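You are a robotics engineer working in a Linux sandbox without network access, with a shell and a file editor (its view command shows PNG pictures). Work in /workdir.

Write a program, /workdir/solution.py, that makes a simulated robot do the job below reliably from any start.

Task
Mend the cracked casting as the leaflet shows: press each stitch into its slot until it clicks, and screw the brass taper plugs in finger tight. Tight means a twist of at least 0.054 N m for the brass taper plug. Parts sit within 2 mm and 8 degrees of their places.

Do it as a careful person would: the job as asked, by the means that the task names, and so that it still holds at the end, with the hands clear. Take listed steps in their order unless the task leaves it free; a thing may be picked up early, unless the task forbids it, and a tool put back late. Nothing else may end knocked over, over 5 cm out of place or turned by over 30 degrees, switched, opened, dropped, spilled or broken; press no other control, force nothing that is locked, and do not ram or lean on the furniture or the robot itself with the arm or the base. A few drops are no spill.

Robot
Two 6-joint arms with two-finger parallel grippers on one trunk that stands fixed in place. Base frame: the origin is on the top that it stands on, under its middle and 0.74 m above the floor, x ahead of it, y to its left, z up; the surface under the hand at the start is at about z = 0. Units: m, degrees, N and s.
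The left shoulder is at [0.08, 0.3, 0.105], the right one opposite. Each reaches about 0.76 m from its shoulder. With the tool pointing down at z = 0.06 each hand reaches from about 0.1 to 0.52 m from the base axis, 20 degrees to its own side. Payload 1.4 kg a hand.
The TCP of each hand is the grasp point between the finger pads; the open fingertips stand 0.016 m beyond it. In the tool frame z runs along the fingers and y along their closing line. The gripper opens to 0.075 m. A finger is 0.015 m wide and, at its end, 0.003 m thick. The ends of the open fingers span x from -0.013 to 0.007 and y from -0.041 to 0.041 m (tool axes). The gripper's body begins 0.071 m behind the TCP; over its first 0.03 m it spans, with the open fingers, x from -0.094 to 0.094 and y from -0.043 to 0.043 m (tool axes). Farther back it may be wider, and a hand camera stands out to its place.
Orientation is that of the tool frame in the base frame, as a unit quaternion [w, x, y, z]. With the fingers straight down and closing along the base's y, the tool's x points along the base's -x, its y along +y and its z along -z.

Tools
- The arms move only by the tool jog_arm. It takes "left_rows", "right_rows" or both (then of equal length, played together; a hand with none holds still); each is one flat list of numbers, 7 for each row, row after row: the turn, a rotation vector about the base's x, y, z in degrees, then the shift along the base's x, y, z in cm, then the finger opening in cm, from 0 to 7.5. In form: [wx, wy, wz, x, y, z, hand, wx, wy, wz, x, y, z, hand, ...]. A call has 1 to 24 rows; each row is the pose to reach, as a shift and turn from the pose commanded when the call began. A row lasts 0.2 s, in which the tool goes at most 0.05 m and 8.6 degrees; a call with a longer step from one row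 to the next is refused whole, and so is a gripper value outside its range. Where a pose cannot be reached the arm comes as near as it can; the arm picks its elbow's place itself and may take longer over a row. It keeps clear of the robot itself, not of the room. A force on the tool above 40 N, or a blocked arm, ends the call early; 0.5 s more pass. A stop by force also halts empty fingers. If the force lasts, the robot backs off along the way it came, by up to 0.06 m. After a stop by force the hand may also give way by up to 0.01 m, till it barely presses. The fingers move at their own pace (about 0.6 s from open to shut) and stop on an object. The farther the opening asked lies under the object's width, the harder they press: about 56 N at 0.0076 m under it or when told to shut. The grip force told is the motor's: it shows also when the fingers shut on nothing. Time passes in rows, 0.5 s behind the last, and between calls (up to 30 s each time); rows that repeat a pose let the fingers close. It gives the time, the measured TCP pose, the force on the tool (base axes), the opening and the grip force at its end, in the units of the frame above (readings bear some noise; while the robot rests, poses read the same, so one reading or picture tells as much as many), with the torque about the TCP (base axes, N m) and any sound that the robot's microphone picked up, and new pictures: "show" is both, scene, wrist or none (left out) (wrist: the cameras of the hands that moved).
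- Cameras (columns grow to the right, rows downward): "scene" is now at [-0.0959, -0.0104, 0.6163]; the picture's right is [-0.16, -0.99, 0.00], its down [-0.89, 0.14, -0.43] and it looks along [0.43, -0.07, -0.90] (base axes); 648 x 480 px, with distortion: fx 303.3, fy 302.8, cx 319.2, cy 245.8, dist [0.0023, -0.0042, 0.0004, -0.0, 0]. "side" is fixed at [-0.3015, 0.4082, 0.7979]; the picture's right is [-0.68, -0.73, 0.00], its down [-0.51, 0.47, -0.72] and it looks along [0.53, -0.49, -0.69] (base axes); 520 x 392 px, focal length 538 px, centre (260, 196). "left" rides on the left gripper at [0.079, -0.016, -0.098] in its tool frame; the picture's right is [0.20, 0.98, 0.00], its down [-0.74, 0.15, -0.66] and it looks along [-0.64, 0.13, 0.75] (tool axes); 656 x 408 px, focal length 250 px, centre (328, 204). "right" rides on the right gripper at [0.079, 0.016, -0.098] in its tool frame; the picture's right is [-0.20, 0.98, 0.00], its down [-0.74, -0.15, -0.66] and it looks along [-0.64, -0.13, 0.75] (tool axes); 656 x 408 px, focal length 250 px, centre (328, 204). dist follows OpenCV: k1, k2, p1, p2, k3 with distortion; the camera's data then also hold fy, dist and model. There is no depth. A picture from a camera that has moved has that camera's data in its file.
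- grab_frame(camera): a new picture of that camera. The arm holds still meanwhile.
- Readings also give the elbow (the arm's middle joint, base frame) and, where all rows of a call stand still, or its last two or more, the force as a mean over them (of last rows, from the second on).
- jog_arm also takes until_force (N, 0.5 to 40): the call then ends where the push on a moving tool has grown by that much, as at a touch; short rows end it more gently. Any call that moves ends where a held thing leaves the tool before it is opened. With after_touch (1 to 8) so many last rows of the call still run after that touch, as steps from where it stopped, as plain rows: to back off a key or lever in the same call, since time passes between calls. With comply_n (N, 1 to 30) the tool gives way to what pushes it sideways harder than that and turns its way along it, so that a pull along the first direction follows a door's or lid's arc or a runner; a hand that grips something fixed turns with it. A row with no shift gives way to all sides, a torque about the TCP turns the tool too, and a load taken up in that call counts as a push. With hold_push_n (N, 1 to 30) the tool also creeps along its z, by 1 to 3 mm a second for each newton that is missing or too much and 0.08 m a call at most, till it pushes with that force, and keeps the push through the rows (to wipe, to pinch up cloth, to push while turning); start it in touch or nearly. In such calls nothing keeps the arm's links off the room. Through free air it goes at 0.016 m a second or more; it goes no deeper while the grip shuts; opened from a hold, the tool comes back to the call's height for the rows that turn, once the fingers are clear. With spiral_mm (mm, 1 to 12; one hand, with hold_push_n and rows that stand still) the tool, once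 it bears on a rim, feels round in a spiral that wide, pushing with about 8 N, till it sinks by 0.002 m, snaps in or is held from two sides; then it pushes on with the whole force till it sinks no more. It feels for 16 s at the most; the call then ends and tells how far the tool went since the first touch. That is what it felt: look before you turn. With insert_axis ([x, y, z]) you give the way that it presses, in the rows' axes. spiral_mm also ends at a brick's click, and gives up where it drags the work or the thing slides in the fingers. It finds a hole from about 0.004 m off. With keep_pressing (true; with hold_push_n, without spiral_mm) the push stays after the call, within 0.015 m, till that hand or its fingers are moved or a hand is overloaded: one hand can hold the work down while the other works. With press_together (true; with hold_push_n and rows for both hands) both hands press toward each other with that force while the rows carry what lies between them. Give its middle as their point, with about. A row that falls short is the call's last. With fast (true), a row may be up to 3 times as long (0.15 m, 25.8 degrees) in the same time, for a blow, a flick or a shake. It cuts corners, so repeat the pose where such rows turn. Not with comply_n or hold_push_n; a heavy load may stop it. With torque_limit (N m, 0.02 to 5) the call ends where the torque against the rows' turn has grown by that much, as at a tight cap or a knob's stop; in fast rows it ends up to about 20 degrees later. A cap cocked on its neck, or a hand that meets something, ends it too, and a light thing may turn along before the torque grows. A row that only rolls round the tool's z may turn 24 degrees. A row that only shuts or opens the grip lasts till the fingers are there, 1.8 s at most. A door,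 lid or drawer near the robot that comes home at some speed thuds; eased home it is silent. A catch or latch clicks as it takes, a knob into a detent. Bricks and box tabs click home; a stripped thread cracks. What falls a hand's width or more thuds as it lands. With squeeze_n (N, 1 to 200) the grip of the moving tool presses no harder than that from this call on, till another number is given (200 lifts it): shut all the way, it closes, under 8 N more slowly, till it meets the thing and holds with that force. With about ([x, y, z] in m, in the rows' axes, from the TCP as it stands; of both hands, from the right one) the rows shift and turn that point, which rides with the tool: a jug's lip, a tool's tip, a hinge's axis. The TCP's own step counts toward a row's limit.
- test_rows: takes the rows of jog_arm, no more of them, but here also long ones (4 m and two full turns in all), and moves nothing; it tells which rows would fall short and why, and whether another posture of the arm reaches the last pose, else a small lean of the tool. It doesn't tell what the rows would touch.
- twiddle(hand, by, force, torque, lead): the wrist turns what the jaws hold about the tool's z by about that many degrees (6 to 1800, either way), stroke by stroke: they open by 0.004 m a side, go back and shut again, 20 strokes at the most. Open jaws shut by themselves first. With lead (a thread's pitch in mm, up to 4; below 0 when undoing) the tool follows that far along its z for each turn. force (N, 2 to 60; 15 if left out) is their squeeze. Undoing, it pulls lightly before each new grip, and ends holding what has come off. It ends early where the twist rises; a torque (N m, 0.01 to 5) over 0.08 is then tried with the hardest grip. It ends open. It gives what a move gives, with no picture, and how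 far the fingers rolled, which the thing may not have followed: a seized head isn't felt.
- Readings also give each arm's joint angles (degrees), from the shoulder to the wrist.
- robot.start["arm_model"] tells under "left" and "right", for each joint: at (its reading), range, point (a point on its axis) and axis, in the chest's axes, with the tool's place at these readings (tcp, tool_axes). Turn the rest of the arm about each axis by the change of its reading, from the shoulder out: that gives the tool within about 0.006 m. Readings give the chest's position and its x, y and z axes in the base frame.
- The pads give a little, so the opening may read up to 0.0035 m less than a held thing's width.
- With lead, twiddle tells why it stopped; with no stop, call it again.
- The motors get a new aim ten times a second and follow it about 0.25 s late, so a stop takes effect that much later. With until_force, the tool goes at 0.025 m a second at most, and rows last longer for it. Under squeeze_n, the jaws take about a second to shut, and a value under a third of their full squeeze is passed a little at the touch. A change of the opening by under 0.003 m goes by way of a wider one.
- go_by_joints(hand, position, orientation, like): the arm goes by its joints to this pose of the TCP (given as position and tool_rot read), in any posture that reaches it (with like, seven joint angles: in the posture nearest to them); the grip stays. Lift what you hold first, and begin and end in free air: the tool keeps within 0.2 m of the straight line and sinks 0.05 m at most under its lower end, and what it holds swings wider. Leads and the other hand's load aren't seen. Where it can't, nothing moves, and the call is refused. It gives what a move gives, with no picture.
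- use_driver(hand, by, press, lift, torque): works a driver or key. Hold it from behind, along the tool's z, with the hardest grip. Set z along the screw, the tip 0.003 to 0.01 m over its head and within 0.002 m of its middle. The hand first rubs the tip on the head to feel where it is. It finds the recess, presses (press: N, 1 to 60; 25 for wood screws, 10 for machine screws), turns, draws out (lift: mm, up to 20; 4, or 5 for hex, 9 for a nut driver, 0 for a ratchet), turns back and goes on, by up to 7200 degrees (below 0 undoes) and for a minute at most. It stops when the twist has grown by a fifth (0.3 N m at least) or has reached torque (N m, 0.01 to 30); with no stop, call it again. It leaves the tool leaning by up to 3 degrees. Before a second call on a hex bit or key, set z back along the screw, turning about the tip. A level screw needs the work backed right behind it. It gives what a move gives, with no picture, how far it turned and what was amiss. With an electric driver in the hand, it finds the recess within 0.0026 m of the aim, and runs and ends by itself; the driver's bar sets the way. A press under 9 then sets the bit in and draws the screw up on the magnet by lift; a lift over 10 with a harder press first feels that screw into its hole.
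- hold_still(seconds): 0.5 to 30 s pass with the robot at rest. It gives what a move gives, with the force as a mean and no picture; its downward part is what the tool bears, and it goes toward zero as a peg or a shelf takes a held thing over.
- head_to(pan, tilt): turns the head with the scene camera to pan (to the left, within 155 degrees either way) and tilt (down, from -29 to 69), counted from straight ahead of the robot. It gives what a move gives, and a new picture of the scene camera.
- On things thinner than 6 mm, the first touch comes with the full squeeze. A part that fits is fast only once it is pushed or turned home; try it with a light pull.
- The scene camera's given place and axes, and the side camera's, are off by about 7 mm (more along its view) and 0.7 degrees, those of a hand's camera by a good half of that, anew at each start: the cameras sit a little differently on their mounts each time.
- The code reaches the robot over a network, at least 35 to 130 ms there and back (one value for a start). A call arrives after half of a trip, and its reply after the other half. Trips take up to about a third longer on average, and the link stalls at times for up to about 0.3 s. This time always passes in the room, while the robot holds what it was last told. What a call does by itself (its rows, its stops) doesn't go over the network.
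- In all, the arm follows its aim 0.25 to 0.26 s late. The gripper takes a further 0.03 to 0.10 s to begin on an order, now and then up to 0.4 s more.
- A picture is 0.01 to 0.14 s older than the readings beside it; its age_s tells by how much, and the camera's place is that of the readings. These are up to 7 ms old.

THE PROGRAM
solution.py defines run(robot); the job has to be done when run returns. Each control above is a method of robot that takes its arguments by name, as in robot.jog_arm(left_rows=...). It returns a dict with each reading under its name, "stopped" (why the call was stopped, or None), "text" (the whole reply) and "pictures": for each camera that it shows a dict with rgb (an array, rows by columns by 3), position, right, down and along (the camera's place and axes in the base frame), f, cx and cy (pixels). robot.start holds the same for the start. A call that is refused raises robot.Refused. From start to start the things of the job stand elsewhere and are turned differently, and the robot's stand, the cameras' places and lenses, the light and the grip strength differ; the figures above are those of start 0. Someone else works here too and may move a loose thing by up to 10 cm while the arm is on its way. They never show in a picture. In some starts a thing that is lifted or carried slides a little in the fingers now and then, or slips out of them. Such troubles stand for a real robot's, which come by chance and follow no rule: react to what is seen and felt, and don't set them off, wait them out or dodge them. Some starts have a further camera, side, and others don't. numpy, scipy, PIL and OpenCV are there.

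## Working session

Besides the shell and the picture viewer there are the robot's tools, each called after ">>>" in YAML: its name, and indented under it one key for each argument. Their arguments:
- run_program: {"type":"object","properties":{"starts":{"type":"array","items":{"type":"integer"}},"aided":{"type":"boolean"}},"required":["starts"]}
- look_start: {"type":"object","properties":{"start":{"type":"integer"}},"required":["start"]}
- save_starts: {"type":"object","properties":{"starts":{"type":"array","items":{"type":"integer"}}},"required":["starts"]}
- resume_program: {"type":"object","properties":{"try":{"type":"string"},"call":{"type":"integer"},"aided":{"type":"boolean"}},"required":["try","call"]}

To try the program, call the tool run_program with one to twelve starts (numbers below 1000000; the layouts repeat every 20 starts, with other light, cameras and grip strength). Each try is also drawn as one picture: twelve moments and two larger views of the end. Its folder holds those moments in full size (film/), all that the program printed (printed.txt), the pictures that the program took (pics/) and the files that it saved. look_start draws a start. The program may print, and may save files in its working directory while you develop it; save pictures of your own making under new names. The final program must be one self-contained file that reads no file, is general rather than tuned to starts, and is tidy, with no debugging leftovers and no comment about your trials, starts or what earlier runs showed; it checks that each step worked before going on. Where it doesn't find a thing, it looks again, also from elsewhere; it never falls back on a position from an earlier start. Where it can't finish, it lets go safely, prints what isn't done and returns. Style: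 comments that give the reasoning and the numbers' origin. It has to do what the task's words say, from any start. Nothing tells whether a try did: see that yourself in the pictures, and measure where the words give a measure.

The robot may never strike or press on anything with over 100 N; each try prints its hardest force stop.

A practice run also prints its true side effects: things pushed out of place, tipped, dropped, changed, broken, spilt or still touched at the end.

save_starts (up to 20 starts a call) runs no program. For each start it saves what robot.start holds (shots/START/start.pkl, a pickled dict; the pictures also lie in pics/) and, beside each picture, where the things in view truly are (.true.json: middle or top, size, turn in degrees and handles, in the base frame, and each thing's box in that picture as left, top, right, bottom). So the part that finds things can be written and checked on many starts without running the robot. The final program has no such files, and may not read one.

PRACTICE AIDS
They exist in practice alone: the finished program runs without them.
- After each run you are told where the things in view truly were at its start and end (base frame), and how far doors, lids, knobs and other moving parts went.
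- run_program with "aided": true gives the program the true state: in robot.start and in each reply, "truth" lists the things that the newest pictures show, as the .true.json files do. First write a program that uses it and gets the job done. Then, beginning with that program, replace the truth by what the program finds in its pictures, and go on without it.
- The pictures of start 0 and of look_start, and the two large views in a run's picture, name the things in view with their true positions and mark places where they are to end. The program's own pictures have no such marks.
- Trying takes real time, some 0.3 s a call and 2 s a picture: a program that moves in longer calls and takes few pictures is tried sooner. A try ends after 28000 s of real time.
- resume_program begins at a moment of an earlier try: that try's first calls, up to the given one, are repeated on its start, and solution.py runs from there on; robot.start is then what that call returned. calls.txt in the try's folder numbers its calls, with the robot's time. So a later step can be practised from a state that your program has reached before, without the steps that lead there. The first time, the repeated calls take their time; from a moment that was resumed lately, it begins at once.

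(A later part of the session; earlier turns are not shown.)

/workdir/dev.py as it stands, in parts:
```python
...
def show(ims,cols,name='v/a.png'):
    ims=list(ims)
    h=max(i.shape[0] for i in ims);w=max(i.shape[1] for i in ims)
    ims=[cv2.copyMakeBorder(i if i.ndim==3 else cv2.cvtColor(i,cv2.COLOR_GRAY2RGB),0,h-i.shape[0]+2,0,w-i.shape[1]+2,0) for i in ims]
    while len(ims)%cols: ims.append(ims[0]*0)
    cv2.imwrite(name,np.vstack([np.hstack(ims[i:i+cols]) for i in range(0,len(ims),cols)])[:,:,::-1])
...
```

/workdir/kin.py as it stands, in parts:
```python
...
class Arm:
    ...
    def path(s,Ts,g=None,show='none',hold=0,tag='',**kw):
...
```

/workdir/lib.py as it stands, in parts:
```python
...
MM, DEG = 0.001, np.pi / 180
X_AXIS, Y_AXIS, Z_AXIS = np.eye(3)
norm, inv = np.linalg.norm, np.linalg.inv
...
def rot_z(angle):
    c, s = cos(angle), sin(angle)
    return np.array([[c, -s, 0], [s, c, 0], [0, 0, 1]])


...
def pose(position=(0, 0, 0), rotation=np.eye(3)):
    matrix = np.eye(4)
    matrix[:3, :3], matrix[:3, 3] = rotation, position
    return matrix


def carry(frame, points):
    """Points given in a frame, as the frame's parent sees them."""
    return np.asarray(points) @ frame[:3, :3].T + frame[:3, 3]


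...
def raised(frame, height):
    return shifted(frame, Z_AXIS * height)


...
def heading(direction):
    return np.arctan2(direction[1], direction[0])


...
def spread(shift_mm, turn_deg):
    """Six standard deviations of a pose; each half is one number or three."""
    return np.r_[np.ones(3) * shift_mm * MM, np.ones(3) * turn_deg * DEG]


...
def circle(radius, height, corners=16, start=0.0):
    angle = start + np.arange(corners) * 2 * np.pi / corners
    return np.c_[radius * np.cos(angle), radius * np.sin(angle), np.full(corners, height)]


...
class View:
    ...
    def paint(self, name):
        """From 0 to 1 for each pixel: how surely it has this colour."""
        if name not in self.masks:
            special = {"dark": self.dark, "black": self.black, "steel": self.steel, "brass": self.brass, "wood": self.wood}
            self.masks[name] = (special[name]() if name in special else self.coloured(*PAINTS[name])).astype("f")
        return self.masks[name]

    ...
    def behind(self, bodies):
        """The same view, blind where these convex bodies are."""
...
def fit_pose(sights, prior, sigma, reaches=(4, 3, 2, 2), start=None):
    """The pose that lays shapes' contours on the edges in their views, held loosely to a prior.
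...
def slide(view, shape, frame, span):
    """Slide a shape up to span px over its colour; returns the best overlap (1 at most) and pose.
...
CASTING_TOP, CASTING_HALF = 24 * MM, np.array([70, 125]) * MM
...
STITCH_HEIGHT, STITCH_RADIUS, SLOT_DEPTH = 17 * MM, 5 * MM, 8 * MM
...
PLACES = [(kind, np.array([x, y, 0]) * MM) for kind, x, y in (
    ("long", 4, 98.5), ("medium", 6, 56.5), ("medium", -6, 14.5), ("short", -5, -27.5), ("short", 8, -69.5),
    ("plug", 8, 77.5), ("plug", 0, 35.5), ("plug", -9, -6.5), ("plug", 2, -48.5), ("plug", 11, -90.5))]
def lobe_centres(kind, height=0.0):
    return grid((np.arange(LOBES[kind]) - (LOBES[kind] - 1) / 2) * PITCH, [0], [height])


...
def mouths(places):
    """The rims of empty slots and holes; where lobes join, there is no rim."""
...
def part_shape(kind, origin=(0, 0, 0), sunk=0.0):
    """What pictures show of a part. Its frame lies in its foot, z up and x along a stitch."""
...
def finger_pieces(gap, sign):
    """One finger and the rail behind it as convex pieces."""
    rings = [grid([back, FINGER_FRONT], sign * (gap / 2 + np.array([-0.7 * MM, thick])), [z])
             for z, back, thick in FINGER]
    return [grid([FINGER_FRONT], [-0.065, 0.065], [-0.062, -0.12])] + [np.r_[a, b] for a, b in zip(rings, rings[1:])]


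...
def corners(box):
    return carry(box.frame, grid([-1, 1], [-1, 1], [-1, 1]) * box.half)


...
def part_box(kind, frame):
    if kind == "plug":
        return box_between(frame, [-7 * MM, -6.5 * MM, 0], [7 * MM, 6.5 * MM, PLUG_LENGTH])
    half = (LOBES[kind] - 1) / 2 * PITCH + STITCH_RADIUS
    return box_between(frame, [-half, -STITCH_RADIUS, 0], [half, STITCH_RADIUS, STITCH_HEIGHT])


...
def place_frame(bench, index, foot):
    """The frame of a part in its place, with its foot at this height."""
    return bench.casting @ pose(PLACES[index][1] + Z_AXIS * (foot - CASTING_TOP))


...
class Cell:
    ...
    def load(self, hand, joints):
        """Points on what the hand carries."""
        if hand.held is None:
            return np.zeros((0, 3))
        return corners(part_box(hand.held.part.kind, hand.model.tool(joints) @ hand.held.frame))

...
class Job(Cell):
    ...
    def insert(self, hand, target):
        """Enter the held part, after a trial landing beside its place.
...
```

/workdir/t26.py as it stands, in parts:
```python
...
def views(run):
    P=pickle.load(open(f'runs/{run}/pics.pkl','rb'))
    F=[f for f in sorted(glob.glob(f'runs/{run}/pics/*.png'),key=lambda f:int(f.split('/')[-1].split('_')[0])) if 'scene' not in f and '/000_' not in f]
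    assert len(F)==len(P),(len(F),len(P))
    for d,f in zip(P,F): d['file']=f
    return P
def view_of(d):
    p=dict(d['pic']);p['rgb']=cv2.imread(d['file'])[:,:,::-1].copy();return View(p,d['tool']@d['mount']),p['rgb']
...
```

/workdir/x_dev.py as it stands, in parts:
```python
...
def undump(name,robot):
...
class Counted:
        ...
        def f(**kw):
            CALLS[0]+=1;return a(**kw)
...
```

>>> run_program:
  starts: [1,6,7,9,11,15,0,5]
  aided: true

```text
start 1: the program ran to its end; ended at 91 s after 57 calls; force stops 0; side effects: none; picture: runs/025_start1/film.png
truly, at the start (base frame, m): long stitch middle [0.189, -0.167, 0.009], turned -147.0 degrees; brass taper plug middle [0.199, -0.314, 0.018], turned -104.0 degrees; medium stitch middle [0.186, -0.083, 0.009], turned -17.0 degrees; brass taper plug middle [0.17, -0.252, 0.018], turned -122.0 degrees; medium stitch middle [0.197, -0.007, 0.009], turned 62.0 degrees; brass taper plug middle [0.233, -0.581, 0.018], turned -159.0 degrees; short stitch middle [0.391, -0.038, 0.009], turned 160.0 degrees; brass taper plug middle [0.383, -0.139, 0.018], turned -117.0 degrees; short stitch middle [0.382, 0.014, 0.009], turned 92.0 degrees; brass taper plug middle [0.204, -0.472, 0.018], turned -175.0 degrees; leaflet middle [0.523, -0.308, 0.133], turned -87.0 degrees; yellow plug middle [0.335, 0.287, 0.006], turned 179.0 degrees; winding tester middle [0.46, 0.405, 0.055], turned -90.0 degrees; black plug middle [0.303, 0.231, 0.006], turned 179.0 degrees; blue plug middle [0.271, 0.287, 0.006], turned 179.0 degrees; brown plug middle [0.239, 0.231, 0.006], turned 179.0 degrees
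truly, at the end (base frame, m): long stitch middle [0.189, -0.167, 0.009], turned -147.0 degrees; brass taper plug middle [0.199, -0.314, 0.018], turned -104.0 degrees; medium stitch middle [0.186, -0.083, 0.009], turned -17.0 degrees; brass taper plug middle [0.17, -0.252, 0.018], turned -122.0 degrees; medium stitch middle [0.197, -0.007, 0.009], turned 62.0 degrees; brass taper plug middle [0.233, -0.581, 0.018], turned -159.0 degrees; short stitch middle [0.391, -0.038, 0.009], turned 160.0 degrees; brass taper plug middle [0.383, -0.139, 0.018], turned -117.0 degrees; short stitch middle [0.382, 0.014, 0.009], turned 92.0 degrees; brass taper plug middle [0.204, -0.472, 0.018], turned -175.0 degrees; drilled block middle [0.29, -0.47, 0.011], turned -90.0 degrees; red plug middle [0.207, 0.287, 0.006], turned 179.0 degrees; blue plug middle [0.271, 0.287, 0.006], turned 179.0 degrees; grey plug middle [0.175, 0.231, 0.006], turned 179.0 degrees; brown plug middle [0.239, 0.231, 0.006], turned 179.0 degrees; yellow plug middle [0.335, 0.287, 0.006], turned 179.0 degrees
Stopped: the left hand's camera did not find the casting.
Not done: long (place 1), medium (place 2), medium (place 3), short (place 4), short (place 5), plug (place 6), plug (place 7), plug (place 8), plug (place 9), plug (place 10)

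start 6: the program ran to its end; ended at 1621 s after 911 calls; force stops 3, the hardest at 53 N; side effects: st plug1 is still touched; picture: runs/025_start6/film.png
truly, at the start (base frame, m): long stitch middle [0.368, 0.219, 0.009], turned -139.0 degrees; brass taper plug middle [0.331, -0.516, 0.018], turned -103.0 degrees; medium stitch middle [0.44, 0.088, 0.009], turned 124.0 degrees; brass taper plug middle [0.425, -0.398, 0.018], turned 114.0 degrees; medium stitch middle [0.247, 0.062, 0.009], turned 95.0 degrees; brass taper plug middle [0.225, -0.484, 0.018], turned -42.0 degrees; short stitch middle [0.239, -0.214, 0.009], turned 21.0 degrees; brass taper plug middle [0.276, -0.331, 0.018], turned 23.0 degrees; short stitch middle [0.39, -0.027, 0.009], turned 73.0 degrees; brass taper plug middle [0.43, -0.446, 0.018], turned 49.0 degrees; yellow plug middle [0.385, 0.337, 0.006], turned 179.0 degrees; black plug middle [0.353, 0.281, 0.006], turned 179.0 degrees; blue plug middle [0.321, 0.337, 0.006], turned 179.0 degrees; brown plug middle [0.289, 0.281, 0.006], turned 179.0 degrees; drilled block middle [0.34, -0.42, 0.011], turned -90.0 degrees; red plug middle [0.257, 0.337, 0.006], turned 179.0 degrees
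truly, at the end (base frame, m): long stitch middle [0.344, -0.082, 0.025], turned 90.0 degrees; brass taper plug middle [0.331, -0.516, 0.018], turned -103.0 degrees; medium stitch middle [0.346, -0.124, 0.025], turned 90.0 degrees; brass taper plug middle [0.342, -0.229, 0.031], turned -106.0 degrees; medium stitch middle [0.334, -0.166, 0.025], turned 90.0 degrees; brass taper plug middle [0.331, -0.187, 0.031], turned 23.0 degrees; short stitch middle [0.335, -0.208, 0.025], turned -90.0 degrees; brass taper plug middle [0.348, -0.103, 0.031], turned 153.0 degrees; short stitch middle [0.348, -0.25, 0.025], turned 90.0 degrees; brass taper plug middle [0.34, -0.145, 0.031], turned 146.0 degrees; drilled block middle [0.34, -0.42, 0.011], turned -90.0 degrees; leaflet middle [0.597, -0.185, 0.133], turned -81.0 degrees; red plug middle [0.257, 0.337, 0.006], turned 179.0 degrees; grooved block middle [0.34, 0.08, 0.01], turned -90.0 degrees; grey plug middle [0.225, 0.281, 0.006], turned 179.0 degrees; blue plug middle [0.321, 0.337, 0.006], turned 179.0 degrees
Place 5: the short part is not where it was; trying again.
Place 9: the plug does not come tight; trying again.
Place 9: the hand was held up; trying again.
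Stopped: the hand was held up.
The hand could not be taken clear: the hand was held up.
Not done: plug (place 9), plug (place 10)

start 7: the program ran to its end; ended at 1214 s after 704 calls; force stops 3, the hardest at 56 N; side effects: st plug0 is still touched; picture: runs/025_start7/film.png
truly, at the start (base frame, m): long stitch middle [0.315, 0.21, 0.009], turned -148.0 degrees; brass taper plug middle [0.393, -0.2, 0.018], turned 12.0 degrees; medium stitch middle [0.212, 0.119, 0.009], turned -39.0 degrees; brass taper plug middle [0.256, -0.526, 0.018], turned -21.0 degrees; medium stitch middle [0.186, -0.134, 0.009], turned -125.0 degrees; brass taper plug middle [0.375, -0.505, 0.018], turned -72.0 degrees; short stitch middle [0.403, -0.112, 0.009], turned -66.0 degrees; brass taper plug middle [0.384, -0.264, 0.018], turned 28.0 degrees; short stitch middle [0.182, -0.033, 0.009], turned 179.0 degrees; brass taper plug middle [0.327, -0.462, 0.018], turned -138.0 degrees; yellow plug middle [0.335, 0.337, 0.006], turned 179.0 degrees; black plug middle [0.303, 0.281, 0.006], turned 179.0 degrees; drilled block middle [0.302, -0.388, 0.011], turned -114.0 degrees; blue plug middle [0.271, 0.337, 0.006], turned 179.0 degrees; winding tester middle [0.46, 0.455, 0.055], turned -90.0 degrees; brown plug middle [0.239, 0.281, 0.006], turned 179.0 degrees
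truly, at the end (base frame, m): long stitch middle [0.294, -0.082, 0.025], turned 90.0 degrees; brass taper plug middle [0.281, -0.187, 0.031], turned 88.0 degrees; medium stitch middle [0.284, -0.166, 0.025], turned -90.0 degrees; brass taper plug middle [0.256, -0.526, 0.018], turned -21.0 degrees; medium stitch middle [0.296, -0.124, 0.025], turned 90.0 degrees; brass taper plug middle [0.29, -0.145, 0.031], turned 33.0 degrees; short stitch middle [0.285, -0.208, 0.025], turned -91.0 degrees; brass taper plug middle [0.298, -0.103, 0.031], turned 99.0 degrees; short stitch middle [0.298, -0.25, 0.025], turned 90.0 degrees; brass taper plug middle [0.327, -0.462, 0.018], turned -138.0 degrees; drilled block middle [0.302, -0.388, 0.011], turned -114.0 degrees; grooved block middle [0.29, 0.08, 0.01], turned -90.0 degrees; leaflet middle [0.574, -0.185, 0.133], turned -87.0 degrees; red plug middle [0.207, 0.337, 0.006], turned 179.0 degrees; blue plug middle [0.271, 0.337, 0.006], turned 179.0 degrees; grey plug middle [0.175, 0.281, 0.006], turned 179.0 degrees
Place 3: the arm was held up; trying again.
Place 8: the plug does not come tight; trying again.
Place 8: the hand was held up; trying again.
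Stopped: the hand was held up.
The hand could not be taken clear: the hand was held up.
Not done: plug (place 8), plug (place 9), plug (place 10)

start 9: the program ran to its end; ended at 1733 s after 963 calls; force stops 0; side effects: none; picture: runs/025_start9/film.png
truly, at the start (base frame, m): long stitch middle [0.199, 0.005, 0.009], turned -137.0 degrees; brass taper plug middle [0.383, -0.401, 0.018], turned 7.0 degrees; medium stitch middle [0.177, -0.085, 0.009], turned 146.0 degrees; brass taper plug middle [0.192, -0.533, 0.018], turned -99.0 degrees; medium stitch middle [0.361, 0.093, 0.009], turned -112.0 degrees; brass taper plug middle [0.354, -0.6, 0.018], turned 169.0 degrees; short stitch middle [0.384, -0.07, 0.009], turned -11.0 degrees; brass taper plug middle [0.229, -0.56, 0.018], turned 108.0 degrees; short stitch middle [0.391, -0.21, 0.009], turned 28.0 degrees; brass taper plug middle [0.359, -0.445, 0.018], turned -111.0 degrees; winding tester middle [0.46, 0.355, 0.055], turned -90.0 degrees; yellow plug middle [0.335, 0.237, 0.006], turned 179.0 degrees; leaflet middle [0.549, -0.194, 0.133], turned -93.0 degrees; blue plug middle [0.271, 0.237, 0.006], turned 179.0 degrees; black plug middle [0.303, 0.181, 0.006], turned 179.0 degrees; brown plug middle [0.239, 0.181, 0.006], turned 179.0 degrees
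truly, at the end (base frame, m): long stitch middle [0.294, -0.182, 0.025], turned 90.0 degrees; brass taper plug middle [0.298, -0.203, 0.031], turned 23.0 degrees; medium stitch middle [0.284, -0.266, 0.025], turned 90.0 degrees; brass taper plug middle [0.29, -0.245, 0.031], turned 15.0 degrees; medium stitch middle [0.296, -0.224, 0.025], turned 90.0 degrees; brass taper plug middle [0.281, -0.287, 0.031], turned -117.0 degrees; short stitch middle [0.298, -0.35, 0.025], turned -90.0 degrees; brass taper plug middle [0.301, -0.371, 0.031], turned 164.0 degrees; short stitch middle [0.285, -0.308, 0.025], turned -90.0 degrees; brass taper plug middle [0.292, -0.329, 0.031], turned -8.0 degrees; drilled block middle [0.29, -0.52, 0.011], turned -90.0 degrees; red plug middle [0.207, 0.237, 0.006], turned 179.0 degrees; electric motor middle [0.435, 0.62, 0.073], turned -90.0 degrees; blue plug middle [0.271, 0.237, 0.006], turned 179.0 degrees; grey plug middle [0.175, 0.181, 0.006], turned 179.0 degrees; yellow plug middle [0.335, 0.237, 0.006], turned 179.0 degrees
Place 5: the short part is not where it was; trying again.
All five stitches clicked home, and all five plugs are tight.

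start 11: the program ran to its end; ended at 315 s after 176 calls; force stops 0; side effects: none; picture: runs/025_start11/film.png
truly, at the start (base frame, m): long stitch middle [0.227, 0.13, 0.009], turned 138.0 degrees; brass taper plug middle [0.458, -0.033, 0.018], turned 104.0 degrees; medium stitch middle [0.354, 0.265, 0.009], turned -101.0 degrees; brass taper plug middle [0.453, -0.078, 0.018], turned -179.0 degrees; medium stitch middle [0.244, -0.004, 0.009], turned -4.0 degrees; brass taper plug middle [0.235, -0.276, 0.018], turned -50.0 degrees; short stitch middle [0.225, -0.228, 0.009], turned 58.0 degrees; brass taper plug middle [0.308, -0.274, 0.018], turned -31.0 degrees; short stitch middle [0.446, 0.079, 0.009], turned -16.0 degrees; brass taper plug middle [0.432, -0.34, 0.018], turned 50.0 degrees; black plug middle [0.353, 0.331, 0.006], turned 179.0 degrees; drilled block middle [0.34, -0.37, 0.011], turned -90.0 degrees; yellow plug middle [0.385, 0.387, 0.006], turned 179.0 degrees; brown plug middle [0.289, 0.331, 0.006], turned 179.0 degrees; blue plug middle [0.321, 0.387, 0.006], turned 179.0 degrees; grooved block middle [0.359, 0.16, 0.01], turned -82.0 degrees
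truly, at the end (base frame, m): long stitch middle [0.344, -0.032, 0.025], turned 90.0 degrees; brass taper plug middle [0.458, -0.033, 0.018], turned 104.0 degrees; medium stitch middle [0.354, 0.265, 0.009], turned -101.0 degrees; brass taper plug middle [0.453, -0.078, 0.018], turned -179.0 degrees; medium stitch middle [0.346, -0.074, 0.025], turned -90.0 degrees; brass taper plug middle [0.235, -0.276, 0.018], turned -50.0 degrees; short stitch middle [0.225, -0.228, 0.009], turned 58.0 degrees; brass taper plug middle [0.308, -0.274, 0.018], turned -31.0 degrees; short stitch middle [0.446, 0.079, 0.009], turned -16.0 degrees; brass taper plug middle [0.432, -0.34, 0.018], turned 50.0 degrees; red plug middle [0.257, 0.387, 0.006], turned 179.0 degrees; grey plug middle [0.225, 0.331, 0.006], turned 179.0 degrees; blue plug middle [0.321, 0.387, 0.006], turned 179.0 degrees; brown plug middle [0.289, 0.331, 0.006], turned 179.0 degrees; drilled block middle [0.34, -0.37, 0.011], turned -90.0 degrees; yellow plug middle [0.385, 0.387, 0.006], turned 179.0 degrees
Stopped: no medium part was found that a hand can take.
Not done: medium (place 3), short (place 4), short (place 5), plug (place 6), plug (place 7), plug (place 8), plug (place 9), plug (place 10)

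start 15: the program ran to its end; ended at 1526 s after 877 calls; force stops 3, the hardest at 60 N; side effects: st plug0 is still touched; picture: runs/025_start15/film.png
truly, at the start (base frame, m): long stitch middle [0.388, 0.146, 0.009], turned -67.0 degrees; brass taper plug middle [0.394, -0.325, 0.018], turned 18.0 degrees; medium stitch middle [0.397, -0.006, 0.009], turned -45.0 degrees; brass taper plug middle [0.371, -0.398, 0.018], turned 157.0 degrees; medium stitch middle [0.175, -0.05, 0.009], turned -17.0 degrees; brass taper plug middle [0.196, -0.27, 0.018], turned 157.0 degrees; short stitch middle [0.205, 0.219, 0.009], turned 45.0 degrees; brass taper plug middle [0.176, -0.229, 0.018], turned -113.0 degrees; short stitch middle [0.359, 0.09, 0.009], turned -47.0 degrees; brass taper plug middle [0.241, -0.531, 0.018], turned 114.0 degrees; yellow plug middle [0.335, 0.337, 0.006], turned 179.0 degrees; black plug middle [0.303, 0.281, 0.006], turned 179.0 degrees; blue plug middle [0.271, 0.337, 0.006], turned 179.0 degrees; winding tester middle [0.46, 0.455, 0.055], turned -90.0 degrees; leaflet middle [0.554, -0.186, 0.133], turned -97.0 degrees; brown plug middle [0.239, 0.281, 0.006], turned 179.0 degrees
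truly, at the end (base frame, m): long stitch middle [0.294, -0.082, 0.025], turned -90.0 degrees; brass taper plug middle [0.292, -0.229, 0.031], turned 18.0 degrees; medium stitch middle [0.284, -0.166, 0.025], turned -90.0 degrees; brass taper plug middle [0.281, -0.187, 0.031], turned -153.0 degrees; medium stitch middle [0.296, -0.124, 0.025], turned -90.0 degrees; brass taper plug middle [0.29, -0.145, 0.031], turned -145.0 degrees; short stitch middle [0.298, -0.25, 0.025], turned -90.0 degrees; brass taper plug middle [0.176, -0.229, 0.018], turned -113.0 degrees; short stitch middle [0.285, -0.208, 0.025], turned -90.0 degrees; brass taper plug middle [0.298, -0.103, 0.031], turned -140.0 degrees; drilled block middle [0.29, -0.42, 0.011], turned -90.0 degrees; leaflet middle [0.554, -0.186, 0.133], turned -97.0 degrees; red plug middle [0.207, 0.337, 0.006], turned 179.0 degrees; blue plug middle [0.271, 0.337, 0.006], turned 179.0 degrees; grey plug middle [0.175, 0.281, 0.006], turned 179.0 degrees; brown plug middle [0.239, 0.281, 0.006], turned 179.0 degrees
Place 2: the medium part is not where it was; trying again.
Place 5: the short part is not where it was; trying again.
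Place 7: the hand was held up; trying again.
Place 9: the plug does not come tight; trying again.
Place 9: the hand was held up; trying again.
Stopped: the hand was held up.
The hand could not be taken clear: the hand was held up.
Not done: plug (place 9), plug (place 10)

start 0: the program ran to its end; ended at 300 s after 241 calls; force stops 0; side effects: none; picture: runs/025_start0/film.png
truly, at the start (base frame, m): long stitch middle [0.337, 0.109, 0.009], turned 74.0 degrees; brass taper plug middle [0.334, -0.074, 0.018], turned -69.0 degrees; medium stitch middle [0.127, 0.045, 0.009], turned 54.0 degrees; brass taper plug middle [0.345, -0.296, 0.018], turned 179.0 degrees; medium stitch middle [0.197, -0.04, 0.009], turned -113.0 degrees; brass taper plug middle [0.327, -0.477, 0.018], turned 16.0 degrees; short stitch middle [0.259, 0.193, 0.009], turned -168.0 degrees; brass taper plug middle [0.161, -0.255, 0.006], turned 3.0 degrees; short stitch middle [0.184, 0.214, 0.009], turned -42.0 degrees; brass taper plug middle [0.125, -0.222, 0.018], turned -97.0 degrees; leaflet middle [0.514, -0.246, 0.133], turned -91.0 degrees; yellow plug middle [0.285, 0.337, 0.006], turned 179.0 degrees; winding tester middle [0.41, 0.455, 0.055], turned -90.0 degrees; black plug middle [0.253, 0.281, 0.006], turned 179.0 degrees; blue plug middle [0.221, 0.337, 0.006], turned 179.0 degrees; drilled block middle [0.24, -0.42, 0.011], turned -90.0 degrees
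truly, at the end (base frame, m): long stitch middle [0.244, -0.082, 0.025], turned -90.0 degrees; brass taper plug middle [0.334, -0.074, 0.018], turned -69.0 degrees; medium stitch middle [0.246, -0.124, 0.025], turned -90.0 degrees; brass taper plug middle [0.345, -0.296, 0.018], turned 179.0 degrees; medium stitch middle [0.197, -0.04, 0.009], turned -113.0 degrees; brass taper plug middle [0.327, -0.477, 0.018], turned 16.0 degrees; short stitch middle [0.259, 0.193, 0.009], turned -168.0 degrees; brass taper plug middle [0.161, -0.255, 0.006], turned 3.0 degrees; short stitch middle [0.184, 0.214, 0.009], turned -42.0 degrees; brass taper plug middle [0.125, -0.222, 0.018], turned -97.0 degrees; drilled block middle [0.24, -0.42, 0.011], turned -90.0 degrees; red plug middle [0.157, 0.337, 0.006], turned 179.0 degrees; blue plug middle [0.221, 0.337, 0.006], turned 179.0 degrees; grey plug middle [0.125, 0.281, 0.006], turned 179.0 degrees; brown plug middle [0.189, 0.281, 0.006], turned 179.0 degrees; yellow plug middle [0.285, 0.337, 0.006], turned 179.0 degrees
Stopped: no medium part was found that a hand can take.
Not done: medium (place 3), short (place 4), short (place 5), plug (place 6), plug (place 7), plug (place 8), plug (place 9), plug (place 10)

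start 5: the program ran to its end; ended at 2096 s after 1360 calls; force stops 3, the hardest at 58 N; side effects: st plug0 is still touched; picture: runs/025_start5/film.png
truly, at the start (base frame, m): long stitch middle [0.387, 0.125, 0.009], turned 158.0 degrees; medium stitch middle [0.176, 0.006, 0.025], turned -93.0 degrees; brass taper plug middle [0.349, -0.349, 0.018], turned -112.0 degrees; medium stitch middle [0.396, 0.043, 0.009], turned -168.0 degrees; short stitch middle [0.358, 0.189, 0.009], turned 123.0 degrees; brass taper plug middle [0.411, -0.187, 0.018], turned -48.0 degrees; short stitch middle [0.26, 0.22, 0.009], turned -36.0 degrees; brass taper plug middle [0.226, -0.554, 0.018], turned 126.0 degrees; yellow plug middle [0.335, 0.337, 0.006], turned 179.0 degrees; black plug middle [0.303, 0.281, 0.006], turned 179.0 degrees; blue plug middle [0.271, 0.337, 0.006], turned 179.0 degrees; winding tester middle [0.46, 0.455, 0.055], turned -90.0 degrees; brown plug middle [0.239, 0.281, 0.006], turned 179.0 degrees; drilled block middle [0.29, -0.42, 0.011], turned -90.0 degrees; leaflet middle [0.558, -0.154, 0.133], turned -86.0 degrees; red plug middle [0.207, 0.337, 0.006], turned 179.0 degrees
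truly, at the end (base frame, m): long stitch middle [0.294, -0.082, 0.025], turned 90.0 degrees; brass taper plug middle [0.292, -0.229, 0.031], turned 15.0 degrees; medium stitch middle [0.284, -0.166, 0.025], turned 90.0 degrees; brass taper plug middle [0.281, -0.187, 0.031], turned -34.0 degrees; medium stitch middle [0.296, -0.124, 0.025], turned -90.0 degrees; brass taper plug middle [0.298, -0.103, 0.031], turned 159.0 degrees; short stitch middle [0.298, -0.25, 0.025], turned -90.0 degrees; brass taper plug middle [0.322, 0.045, 0.006], turned -12.0 degrees; short stitch middle [0.285, -0.208, 0.025], turned -90.0 degrees; brass taper plug middle [0.29, -0.145, 0.031], turned -147.0 degrees; drilled block middle [0.29, -0.42, 0.011], turned -90.0 degrees; grooved block middle [0.154, -0.029, 0.01], turned -93.0 degrees; leaflet middle [0.558, -0.154, 0.133], turned -86.0 degrees; red plug middle [0.207, 0.337, 0.006], turned 179.0 degrees; grey plug middle [0.175, 0.281, 0.006], turned 179.0 degrees; blue plug middle [0.271, 0.337, 0.006], turned 179.0 degrees
Place 4: the part does not go in; trying again.
Place 4: the stitch did not click; trying again.
Place 7: the plug does not stand in its hole; trying again.
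Place 9: the plug does not come tight; trying again.
Place 9: the hand was held up; trying again.
Stopped: the hand was held up.
The hand could not be taken clear: the hand was held up.
Not done: plug (place 9), plug (place 10)
```

```bash
cd /workdir; ls runs | tail -9; grep -h "LANDED\|MOVE\|TROUBLE\|SLID" runs/025_start9/notes.txt | cut -c1-170; grep "stroke\|foot\|reply" runs/025_start6/notes.txt | cut -c1-200 | tail -62
```

```text
024_start7
025_start0
025_start1
025_start11
025_start15
025_start5
025_start6
025_start7
025_start9
  145 MOVE 0 long right True 26.0 [198.2   2.5  25.2  -0.4   0.2 132.8] [ 282.8 -180.7   49.4    0.1    0.    -0. ]
  183 LANDED 0 lead [0.3 0.6 0.  0.  0.  0. ] at [ 0.   0.5 -7.  -0.1  0.   0.1] tips 8.8
  193 MOVE 1 medium right True 26.0 [361.1  94.   25.2   0.3   0.  157.7] [ 284.8 -222.7   49.4    0.1    0.    -0. ]
  221 SLID [ 2.   0.1 -2.6 -0.1  1.  -0.4]
  236 LANDED 0 lead [-0.9  0.3  0.  -0.   0.  -0.1] at [ 0.5  0.2 -4.7 -0.1 -0.3 -0. ] tips 5.8
  247 MOVE 2 medium right True 26.0 [168.1 -88.3  25.6   0.2  -0.2  55.9] [ 272.8 -264.7   49.3    0.1    0.    -0. ]
  282 LANDED 0 lead [ 1.1  0.4 -0.  -0.   0.   0.2] at [ 1.8  1.1  0.   0.1 -0.2  0.4] tips 7.7
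  289 LANDED 1 lead [-0.2 -0.4 -0.  -0.   0.  -0. ] at [ 0.3  0.1 -6.9  0.  -0.2  0.2] tips 7.7
  300 MOVE 3 short right True 26.0 [ 388.4 -213.8   25.3   -0.1   -0.1  117.6] [ 273.7 -306.7   49.2    0.1    0.    -0. ]
  340 LANDED 0 lead [-0.   0.4 -0.   0.   0.  -0.3] at [ 0.3  0.2 -6.1 -0.1 -0.2 -0.2] tips 8.4
  351 MOVE 4 short right True 26.0 [377.8 -73.8  25.3   0.1   0.1  79.2] [ 286.7 -348.7   49.2    0.1    0.    -0. ]
  358 TROUBLE the short part is not where it was
  378 MOVE 4 short right True 26.0 [411.3 -12.3  25.3   0.   -0.   78. ] [ 286.7 -348.7   49.2    0.1    0.    -0. ]
  401 SLID [-0.3 -0.  -2.3 -0.1 -1.2  0.2]
  416 LANDED 0 lead [-1.6  0.4 -0.  -0.   0.   0.1] at [ 0.   0.2 -6.5 -0.1 -0.3  0.1] tips 6.9
  426 MOVE 5 plug right True 28.0 [ 377.4 -400.2   42.7    0.1   -0.1   99.3] [ 292.7 -202.1   66.9    0.     0.   112.9]
  461 LANDED 0 lead [-0.5 -0.5  0.   0.   0.   0. ] at [-0.5 -0.1 -1.6 -0.   0.1 -0.2] tips 25.6
  656 MOVE 6 plug right True 28.0 [ 185.7 -531.3   43.    -0.     0.1  -10.4] [ 284.6 -244.1   66.8    0.     0.   104.1]
  696 LANDED 0 lead [-0.5  1.   0.  -0.   0.  -0. ] at [-0.1 -0.4 -1.3  0.3  0.2 -0.2] tips 24.8
  893 MOVE 7 plug right True 28.0 [ 348.3 -599.    42.8    0.     0.4   19.9] [ 275.5 -286.1   66.8    0.     0.    93.8]
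  922 SLID [ 2.1 -0.3 -1.5 -0.8 -0.7  0.3]
  931 LANDED 0 lead [-0.5  2.4 -0.   0.   0.  -0. ] at [-0.  -0.3 -1.4 -0.3  0.5 -0.2] tips 25.9
 1194 MOVE 8 plug right True 28.0 [ 352.8 -442.5   43.1   -0.1    0.3  -18.3] [ 286.4 -328.1   66.7    0.     0.    83. ]
 1232 SLID [ 1.8  0.2 -2.   0.3 -0.3  0.2]
 1232 LANDED 0 lead [-0.3  0.7 -0.   0.   0.  -0. ] at [-0.7 -2.   0.6  0.2 -0.1  0.4] tips 24.5
 1248 LANDED 1 lead [-0.7 -2.3 -0.   0.   0.  -0. ] at [-0.1 -0.2 -1.3 -0.2 -0.4  0.1] tips 24.5
 1480 MOVE 9 plug right True 28.0 [ 222.8 -559.4   42.8    0.4    0.3   19. ] [ 295.3 -370.1   66.6    0.     0.    73.5]
 1515 SLID [ 3.3  0.1 -3.9  0.  -0.8  0.4]
 1515 LANDED 0 lead [-0.2 -0.8 -0.   0.   0.   0. ] at [-1.4 -3.1  2.7 -0.1 -1.2  0.3] tips 24.2
 1532 LANDED 1 lead [-1.3 -2.9 -0.   0.  -0.  -0. ] at [-0.1 -0.4 -0.9 -0.2 -0.7  0.1] tips 24.1
 1078    reply stopped in row 8 (right hand): the force on the tool changed by as much as was asked; the commanded pose now lies on the row's line, as far along as the tool got None
 1079    reply stopped in row 3 (right hand): the force on the tool changed by as much as was asked; the commanded pose now lies on the row's line, as far along as the tool got None
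 1088 stroke 0 180.0 21.7 [-0.02, 0.03, 0.07]
 1090 foot 0.83 20.0 21.3 27 45 | me [ 343.3 -181.6   39.3] true [ 331. -187.   40.] y-158 t0
 1104 stroke 1 180.0 20.5 [0.02, 0.02, 0.03]
 1119 stroke 2 180.0 19.8 [-0.03, 0.01, 0.04]
 1133 stroke 3 180.0 19.0 [-0.04, 0.03, 0.04]
 1148 stroke 4 180.0 18.3 [-0.06, 0.02, 0.03]
 1149 foot 0.80 17.0 18.5 28 44 | me [ 343.2 -181.8   36.5] true [ 331. -187.   37.] y-157 t0
 1165 stroke 5 180.0 17.8 [0.0, 0.06, 0.05]
 1180 stroke 6 180.0 17.0 [0.0, 0.03, 0.01]
 1194 stroke 7 180.0 16.3 [-0.02, 0.06, 0.01]
 1209 stroke 8 180.0 15.5 [-0.03, -0.05, 0.05]
 1210 foot 0.80 14.0 15.2 27 42 | me [ 343.3 -181.6   33.2] true [ 331. -187.   34.] y-157 t0
 1224 stroke 9 180.0 14.4 [0.01, 0.03, 0.02]
 1239 stroke 10 180.0 13.7 [-0.02, -0.02, 0.02]
 1254 stroke 11 180.0 12.9 [-0.04, 0.07, 0.04]
 1262    reply stopped in row 3 (right hand): the torque grew by the amount asked; the commanded pose is now the measured one None
 1263 stroke 12 5.8 12.9 [0.01, -0.01, -0.05]
 1264 foot 0.92 12.0 13.0 34 40 | me [ 343.5 -181.5   31. ] true [ 331. -187.   31.] y23 t0
 1268    reply stopped in row 3 (right hand): the torque grew by the amount asked; the commanded pose is now the measured one None
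 1270 stroke 13 -0.3 13.0 [0.0, 0.0, -0.01]
 1271 foot 0.92 12.0 13.2 29 41 | me [ 343.4 -181.5   31.2] true [ 331. -187.   31.] y23 t0
 1304    reply stopped in row 8 (right hand): the force on the tool changed by as much as was asked; the commanded pose now lies on the row's line, as far along as the tool got None
 1306    reply stopped in row 4 (right hand): the force on the tool changed by as much as was asked; the commanded pose now lies on the row's line, as far along as the tool got None
 1314    reply stopped in row 8 (right hand): the force on the tool changed by as much as was asked; the commanded pose now lies on the row's line, as far along as the tool got None
 1315    reply stopped in row 3 (right hand): the force on the tool changed by as much as was asked; the commanded pose now lies on the row's line, as far along as the tool got None
 1324 stroke 0 180.0 21.7 [-0.03, 0.01, 0.05]
 1325 foot 0.89 21.0 21.7 27 46 | me [ 354.2 -223.6   39.7] true [ 342. -229.   40.] y75 t0
 1340 stroke 1 180.0 20.9 [-0.06, 0.0, 0.02]
 1354 stroke 2 180.0 20.2 [0.01, 0.03, 0.07]
 1368 stroke 3 180.0 19.4 [-0.03, 0.02, 0.05]
 1382 stroke 4 180.0 18.7 [-0.02, -0.02, 0.06]
 1383 foot 0.87 19.0 18.9 31 45 | me [ 354.2 -223.5   36.9] true [ 342. -229.   37.] y136 t0
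 1398 stroke 5 180.0 18.1 [-0.02, 0.04, 0.02]
 1413 stroke 6 180.0 17.4 [0.01, 0.03, 0.03]
 1428 stroke 7 180.0 16.6 [-0.01, 0.08, 0.01]
 1442 stroke 8 180.0 15.9 [0.0, 0.04, 0.04]
 1444 foot 0.82 19.0 18.1 21 44 | me [ 354.5 -223.5   36.1] true [ 342. -229.   34.] y-132 t0
 1458 stroke 9 180.0 17.3 [-0.07, 0.02, -0.02]
 1473 stroke 10 180.0 16.6 [-0.01, 0.04, 0.06]
 1488 stroke 11 180.0 15.8 [-0.04, 0.01, 0.06]
 1502 stroke 12 180.0 15.1 [-0.01, 0.05, 0.0]
 1503 foot 0.78 18.0 17.2 23 45 | me [ 354.3 -223.5   35.2] true [ 342. -229.   31.] y-64 t0
 1513    reply stopped in row 11 (right hand): the torque grew by the amount asked; the commanded pose is now the measured one None
 1514 stroke 13 65.0 16.9 [0.01, 0.02, -0.07]
 1522    reply stopped in row 6 (right hand): the torque grew by the amount asked; the commanded pose is now the measured one None
 1523 stroke 14 7.0 16.9 [0.0, -0.01, 0.0]
 1524 foot 0.78 21.0 20.7 21 46 | me [ 354.4 -223.7   38.7] true [ 342. -229.   31.] y-106 t0
 1530    reply stopped in row 4 (right hand): the torque grew by the amount asked; the commanded pose is now the measured one None
 1531 stroke 15 1.4 20.7 [0.01, 0.0, -0.03]
 1532 foot 0.77 21.0 21.3 18 44 | me [ 354.5 -223.7   39.3] true [ 342. -229.   31.] y-106 t0
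 1545 stroke 16 44.0 21.2 [0.01, -0.03, 0.06]
 1546 foot 0.90 12.0 13.4 34 39 | me [ 354.3 -223.7   31.4] true [ 342. -229.   31.] y-106 t0
 1553    reply stopped in row 4 (right hand): the torque grew by the amount asked; the commanded pose is now the measured one None
 1554 stroke 17 8.6 13.4 [-0.02, 0.01, -0.05]
 1568 stroke 18 44.0 13.2 [0.08, -0.04, 0.03]
 1574    reply stopped in row 5 (right hand): the torque grew by the amount asked; the commanded pose is now the measured one None
 1575 stroke 19 16.8 13.1 [0.03, -0.03, -0.04]
 1618    reply stopped in row 5 (right hand): the force on the tool passed its limit at 46 N (the readings are from after the stop); the commanded pose is now the measured one None
 1619    reply stopped in row 4 (right hand): the force on the tool passed its limit at 49 N (the readings are from after the stop); the commanded pose is now the measured one None
 1621    reply stopped in row 4 (right hand): the force on the tool passed its limit at 53 N (the readings are from after the stop); the commanded pose is now the measured one None
```

```bash
cd /workdir; cat > t31.py <<'E'
from t26 import *
P=views('025_start6');ims=[]
for t in (1325,1444,1503,1524,1546,1264):
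    d=min(P,key=lambda d:abs(d['t']-t));v,rgb=view_of(d)
    ims.append(cv2.resize(rgb[105:225,270:410],None,fx=3,fy=3,interpolation=cv2.INTER_CUBIC))
    ims.append(np.uint8(cv2.resize(v.paint('brass')[105:225,270:410],None,fx=3,fy=3)*255))
show(ims,4)
E
python3 t31.py
```

```text
(no output)
```

View /workdir/v/a.png

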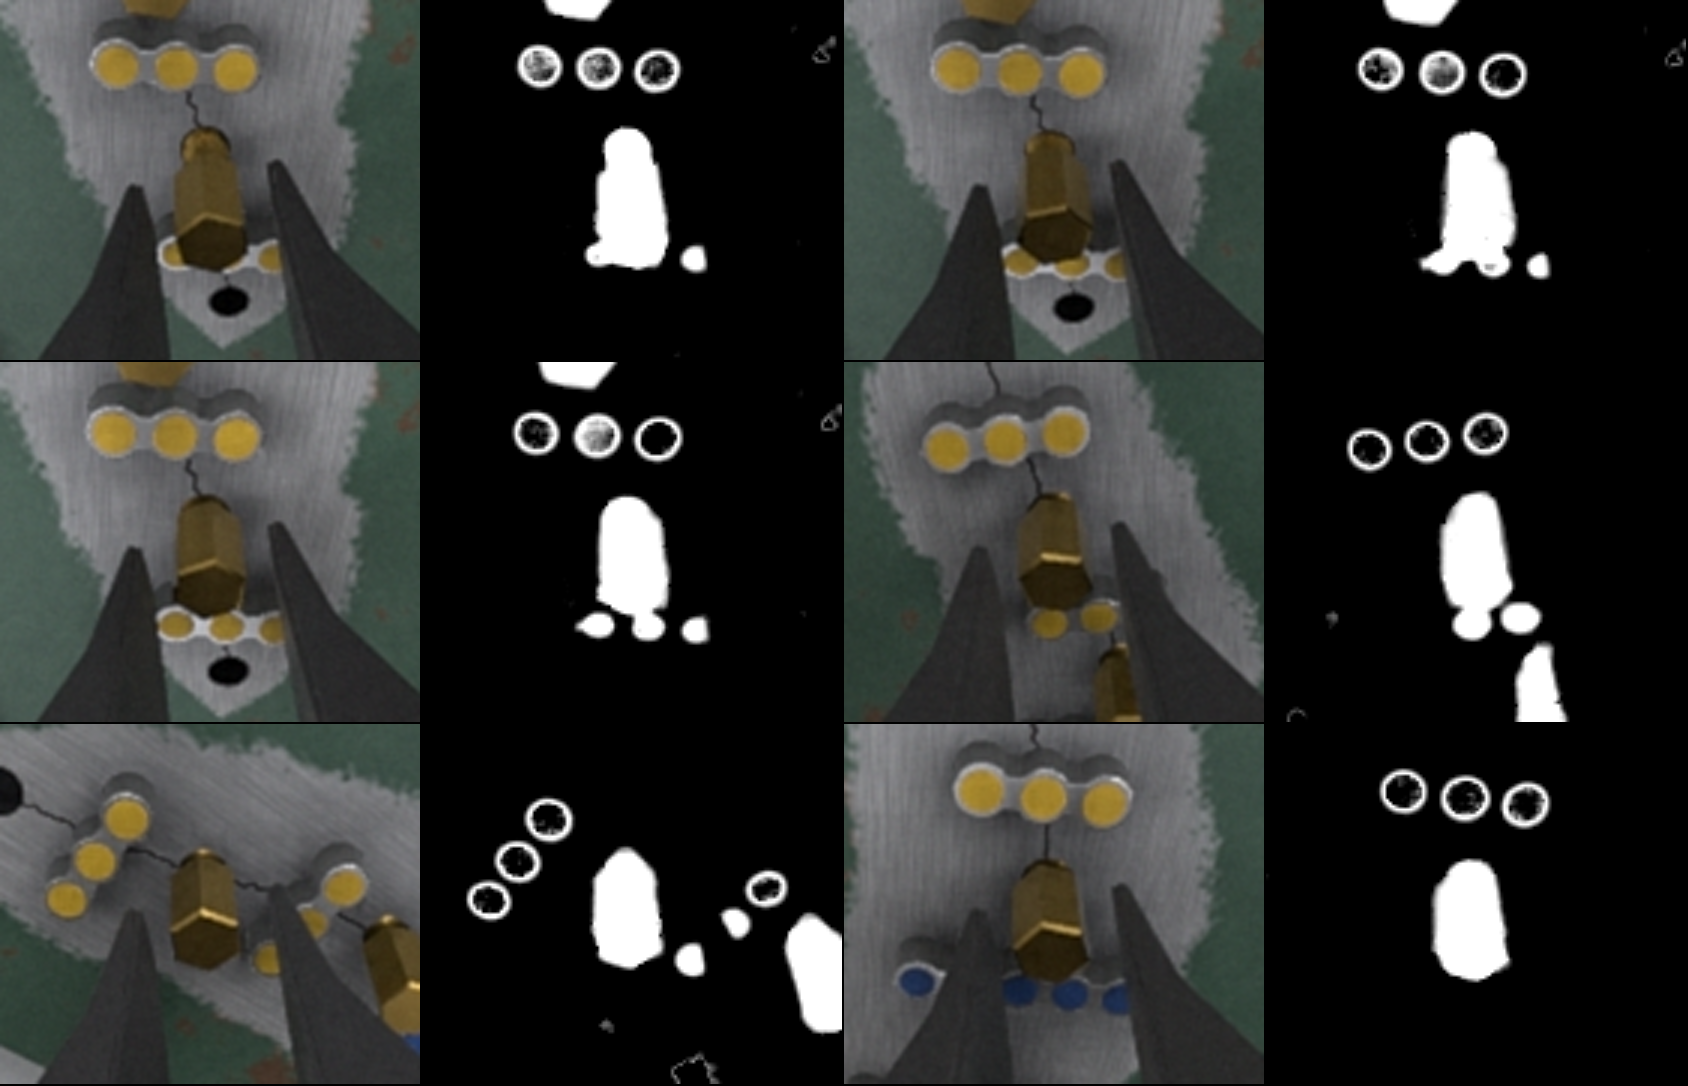

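```bash
cd /workdir; cat > t32.py <<'E'
from t26 import *
import re
np.set_printoptions(precision=1)
for run in ('025_start6','025_start7','025_start9','025_start15','025_start5'):
    P=views(run);N=open(f'runs/{run}/notes.txt').read().splitlines();B=undump(f'runs/{run}/fill5.pkl',None).bench;out=[]
    for i,l in enumerate(N):
        w=l.split()
        if len(w)>3 and w[1]=='MOVE': idx=int(w[2])
        if len(w)>1 and w[1]=='foot':
            t=float(w[0]);d=min(P,key=lambda d:abs(d['t']-t));v,rgb=view_of(d);true=float(re.findall(r'true \[([^\]]*)\]',l)[0].split()[2])-18
            v=v.behind([carry(d['tool'],p) for p in finger_pieces(d['gap'],-d['side'])])
            v2=v.behind([carry(d['tool'],p) for p in finger_pieces(d['gap'],d['side'])]+[corners(part_box('plug',place_frame(B,k,0.017))) for k in range(5,idx+1)])
            cs=[mouths(PLACES[idx+1:])]*(idx<9)+[part_shape(k,p-Z_AXIS*SLOT_DEPTH) for k,p in PLACES[:5]]
            cf=fit_pose([(v2,s) for s in cs],B.casting,spread(10,3),(8,5,3,2,2));v.camera=B.casting@inv(cf.frame)@v.camera
            v=v.behind([carry(place_frame(B,k,0.016),circle(4.6*MM,0)+c) for k in(3,4) for c in lobe_centres('short',STITCH_HEIGHT)]+[corners(part_box('plug',place_frame(B,k,0.0135))) for k in range(5,idx)])
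            F=place_frame(B,idx,0);F[:3,:3]=rot_z(heading(d['tool'][:3,0]))
            sc,z,a=max((slide(v,part_shape('plug',sunk=CASTING_TOP-z),raised(F,z)@pose(rotation=rot_z(a*DEG)),0)[0],z,a) for z in np.arange(12,25,0.5)*MM for a in(0,20,40))
            fit=fit_pose([(v,part_shape('plug',sunk=CASTING_TOP-z))],raised(F,z)@pose(rotation=rot_z(a*DEG)),spread((0.3,0.3,2),(0.3,0.3,15)),(3,2,2))
            out.append('%d:%.0f %.1f/%.1f(%.2f)'%(idx,true,z/MM-true,fit.frame[2,3]/MM-true,sc))
    print(run,'  '.join(out))
E
python3 t32.py; python3 - <<'E'
import sys;sys.path.insert(0,'/workdir')
from t26 import *
import json
c=json.load(open('shots/14/pics/000_scene.true.json')) if os.path.exists('shots/14/pics/000_scene.true.json') else None
print([t for t in (c if isinstance(c,list) else c['things']) if t['tilt']==12])
E
ls runs/019_start34/pics | head -50 | tr '\n' ' '
```

```text
025_start6 5:22 -2.0/-0.5(0.87)  5:19 -2.0/-0.6(0.84)  5:16 -2.0/-0.6(0.87)  5:13 0.0/0.2(0.90)  5:13 0.0/0.2(0.90)  6:22 -2.0/-0.4(0.93)  6:19 -2.0/-0.4(0.90)  6:16 -1.5/-0.2(0.92)  6:13 0.0/0.0(0.92)  6:13 -0.5/0.0(0.90)  7:22 0.0/-1.8(0.95)  7:19 1.5/0.2(0.94)  7:16 0.0/-1.0(0.93)  7:13 -0.5/0.1(0.91)  7:13 -0.5/0.2(0.91)  8:22 0.0/-1.7(0.95)  8:19 1.0/-0.4(0.95)  8:16 4.0/2.6(0.92)  8:13 4.0/3.1(0.92)  8:13 3.5/2.8(0.91)  8:13 0.5/0.2(0.90)  8:13 -0.5/0.4(0.92)
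025_start7 5:22 -1.5/-0.9(0.80)  5:19 -1.5/-0.3(0.89)  5:16 -1.0/0.1(0.90)  5:14 -1.0/-0.7(0.92)  5:13 -0.5/0.1(0.87)  6:22 -2.0/-1.1(0.92)  6:19 -2.0/-1.4(0.93)  6:16 -1.5/-1.1(0.92)  6:13 -0.5/0.0(0.89)  6:13 0.0/0.2(0.88)  7:22 0.0/-1.5(0.93)  7:19 2.0/0.8(0.94)  7:16 -0.5/-1.1(0.92)  7:13 0.0/0.6(0.89)  7:13 0.5/0.3(0.92)
025_start9 5:22 -1.5/-0.3(0.82)  5:19 -2.0/-0.6(0.80)  5:16 -2.0/-0.2(0.91)  5:13 -0.5/0.2(0.90)  5:13 -0.5/0.1(0.88)  6:22 -2.0/-0.7(0.92)  6:19 -2.0/-1.1(0.91)  6:16 -2.0/-0.4(0.92)  6:13 0.0/-0.1(0.90)  6:13 0.5/0.1(0.90)  7:22 -0.5/-1.9(0.94)  7:19 0.0/-1.2(0.94)  7:16 1.0/0.1(0.93)  7:13 0.5/0.8(0.92)  7:13 -0.5/0.1(0.92)  7:13 0.5/0.5(0.92)  8:22 -2.5/-3.9(0.92)  8:19 -2.0/-2.9(0.92)  8:16 -2.0/-2.6(0.92)  8:13 0.0/0.3(0.93)  8:13 -0.5/0.1(0.90)  8:13 0.5/0.2(0.92)  9:22 -2.0/-0.8(0.91)  9:19 -1.5/-0.9(0.91)  9:16 -1.5/-0.9(0.92)  9:13 0.0/-0.2(0.84)  9:13 0.0/-0.4(0.85)
025_start15 5:22 -1.5/-0.3(0.79)  5:19 -1.5/-0.3(0.87)  5:16 -1.5/-1.1(0.86)  5:13 0.0/0.5(0.88)  5:13 0.0/-0.3(0.91)  6:22 -1.5/-0.4(0.93)  6:19 -1.5/-0.2(0.92)  6:16 -1.0/0.3(0.90)  6:14 -1.0/-0.2(0.93)  6:13 0.0/-0.3(0.87)  7:22 -1.0/-2.4(0.91)  7:19 1.5/0.4(0.93)  7:16 3.5/2.3(0.92)  7:13 -0.5/0.3(0.89)  7:13 0.0/0.3(0.89)  8:22 -1.0/-2.3(0.93)  8:19 0.0/-1.7(0.92)  8:16 2.0/1.0(0.94)  8:13 3.5/2.5(0.92)  8:13 3.5/2.8(0.91)  8:13 3.0/2.2(0.91)  8:13 3.5/2.6(0.89)  8:13 2.0/1.4(0.90)  8:13 1.5/0.6(0.91)  8:13 3.0/1.9(0.91)
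025_start5 5:22 -2.0/-0.7(0.81)  5:19 -2.0/-1.5(0.94)  5:16 -1.5/-1.7(0.95)  5:13 -0.5/0.2(0.89)  5:13 -0.5/0.3(0.88)  6:15 -3.0/-4.1(0.04)  6:22 -2.0/-0.6(0.92)  6:19 -2.0/-0.8(0.91)  6:16 -2.0/-0.5(0.90)  6:13 0.0/0.5(0.88)  6:13 -0.5/0.3(0.89)  7:22 -1.5/-3.1(0.93)  7:20 -0.5/-1.6(0.98)  7:18 1.0/-0.4(0.97)  7:16 2.0/0.8(0.96)  7:13 3.0/2.4(0.97)  7:13 0.0/0.6(0.90)  8:22 -2.0/-3.1(0.93)  8:19 -0.5/-1.5(0.93)  8:16 2.0/0.7(0.94)  8:13 2.0/1.7(0.91)  8:13 2.0/1.7(0.91)  8:13 2.0/1.8(0.91)  8:13 2.0/1.3(0.91)  8:13 2.0/1.7(0.91)  8:13 0.5/0.7(0.89)  8:13 1.0/0.8(0.90)  8:13 0.5/0.8(0.90)
[{'name': 'brass taper plug', 'centre': [0.331, -0.235, 0.031], 'size': [0.012, 0.014, 0.036], 'yaw': 15.0, 'tilt': 12, 'foot_top_z': [0.012, 0.05], 'box': [359, 180, 365, 189]}]
000_left.json 000_left.png 000_right.json 000_right.png 000_scene.json 000_scene.png 000_side.json 000_side.png 004_scene.json 004_scene.png 005_scene.json 005_scene.png 009_right.json 009_right.png 011_right.json 011_right.png 013_right.json 013_right.png 017_right.json 017_right.png 021_right.json 021_right.png 025_right.json 025_right.png 029_right.json 029_right.png 032_right.json 032_right.png 039_left.json 039_left.png 042_left.json 042_left.png 044_left.json 044_left.png 048_left.json 048_left.png 052_left.json 052_left.png 057_left.json 057_left.png 061_left.json 061_left.png 066_left.json 066_left.png 069_left.json 069_left.png 075_right.json 075_right.png 077_right.json 077_right.png 
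```

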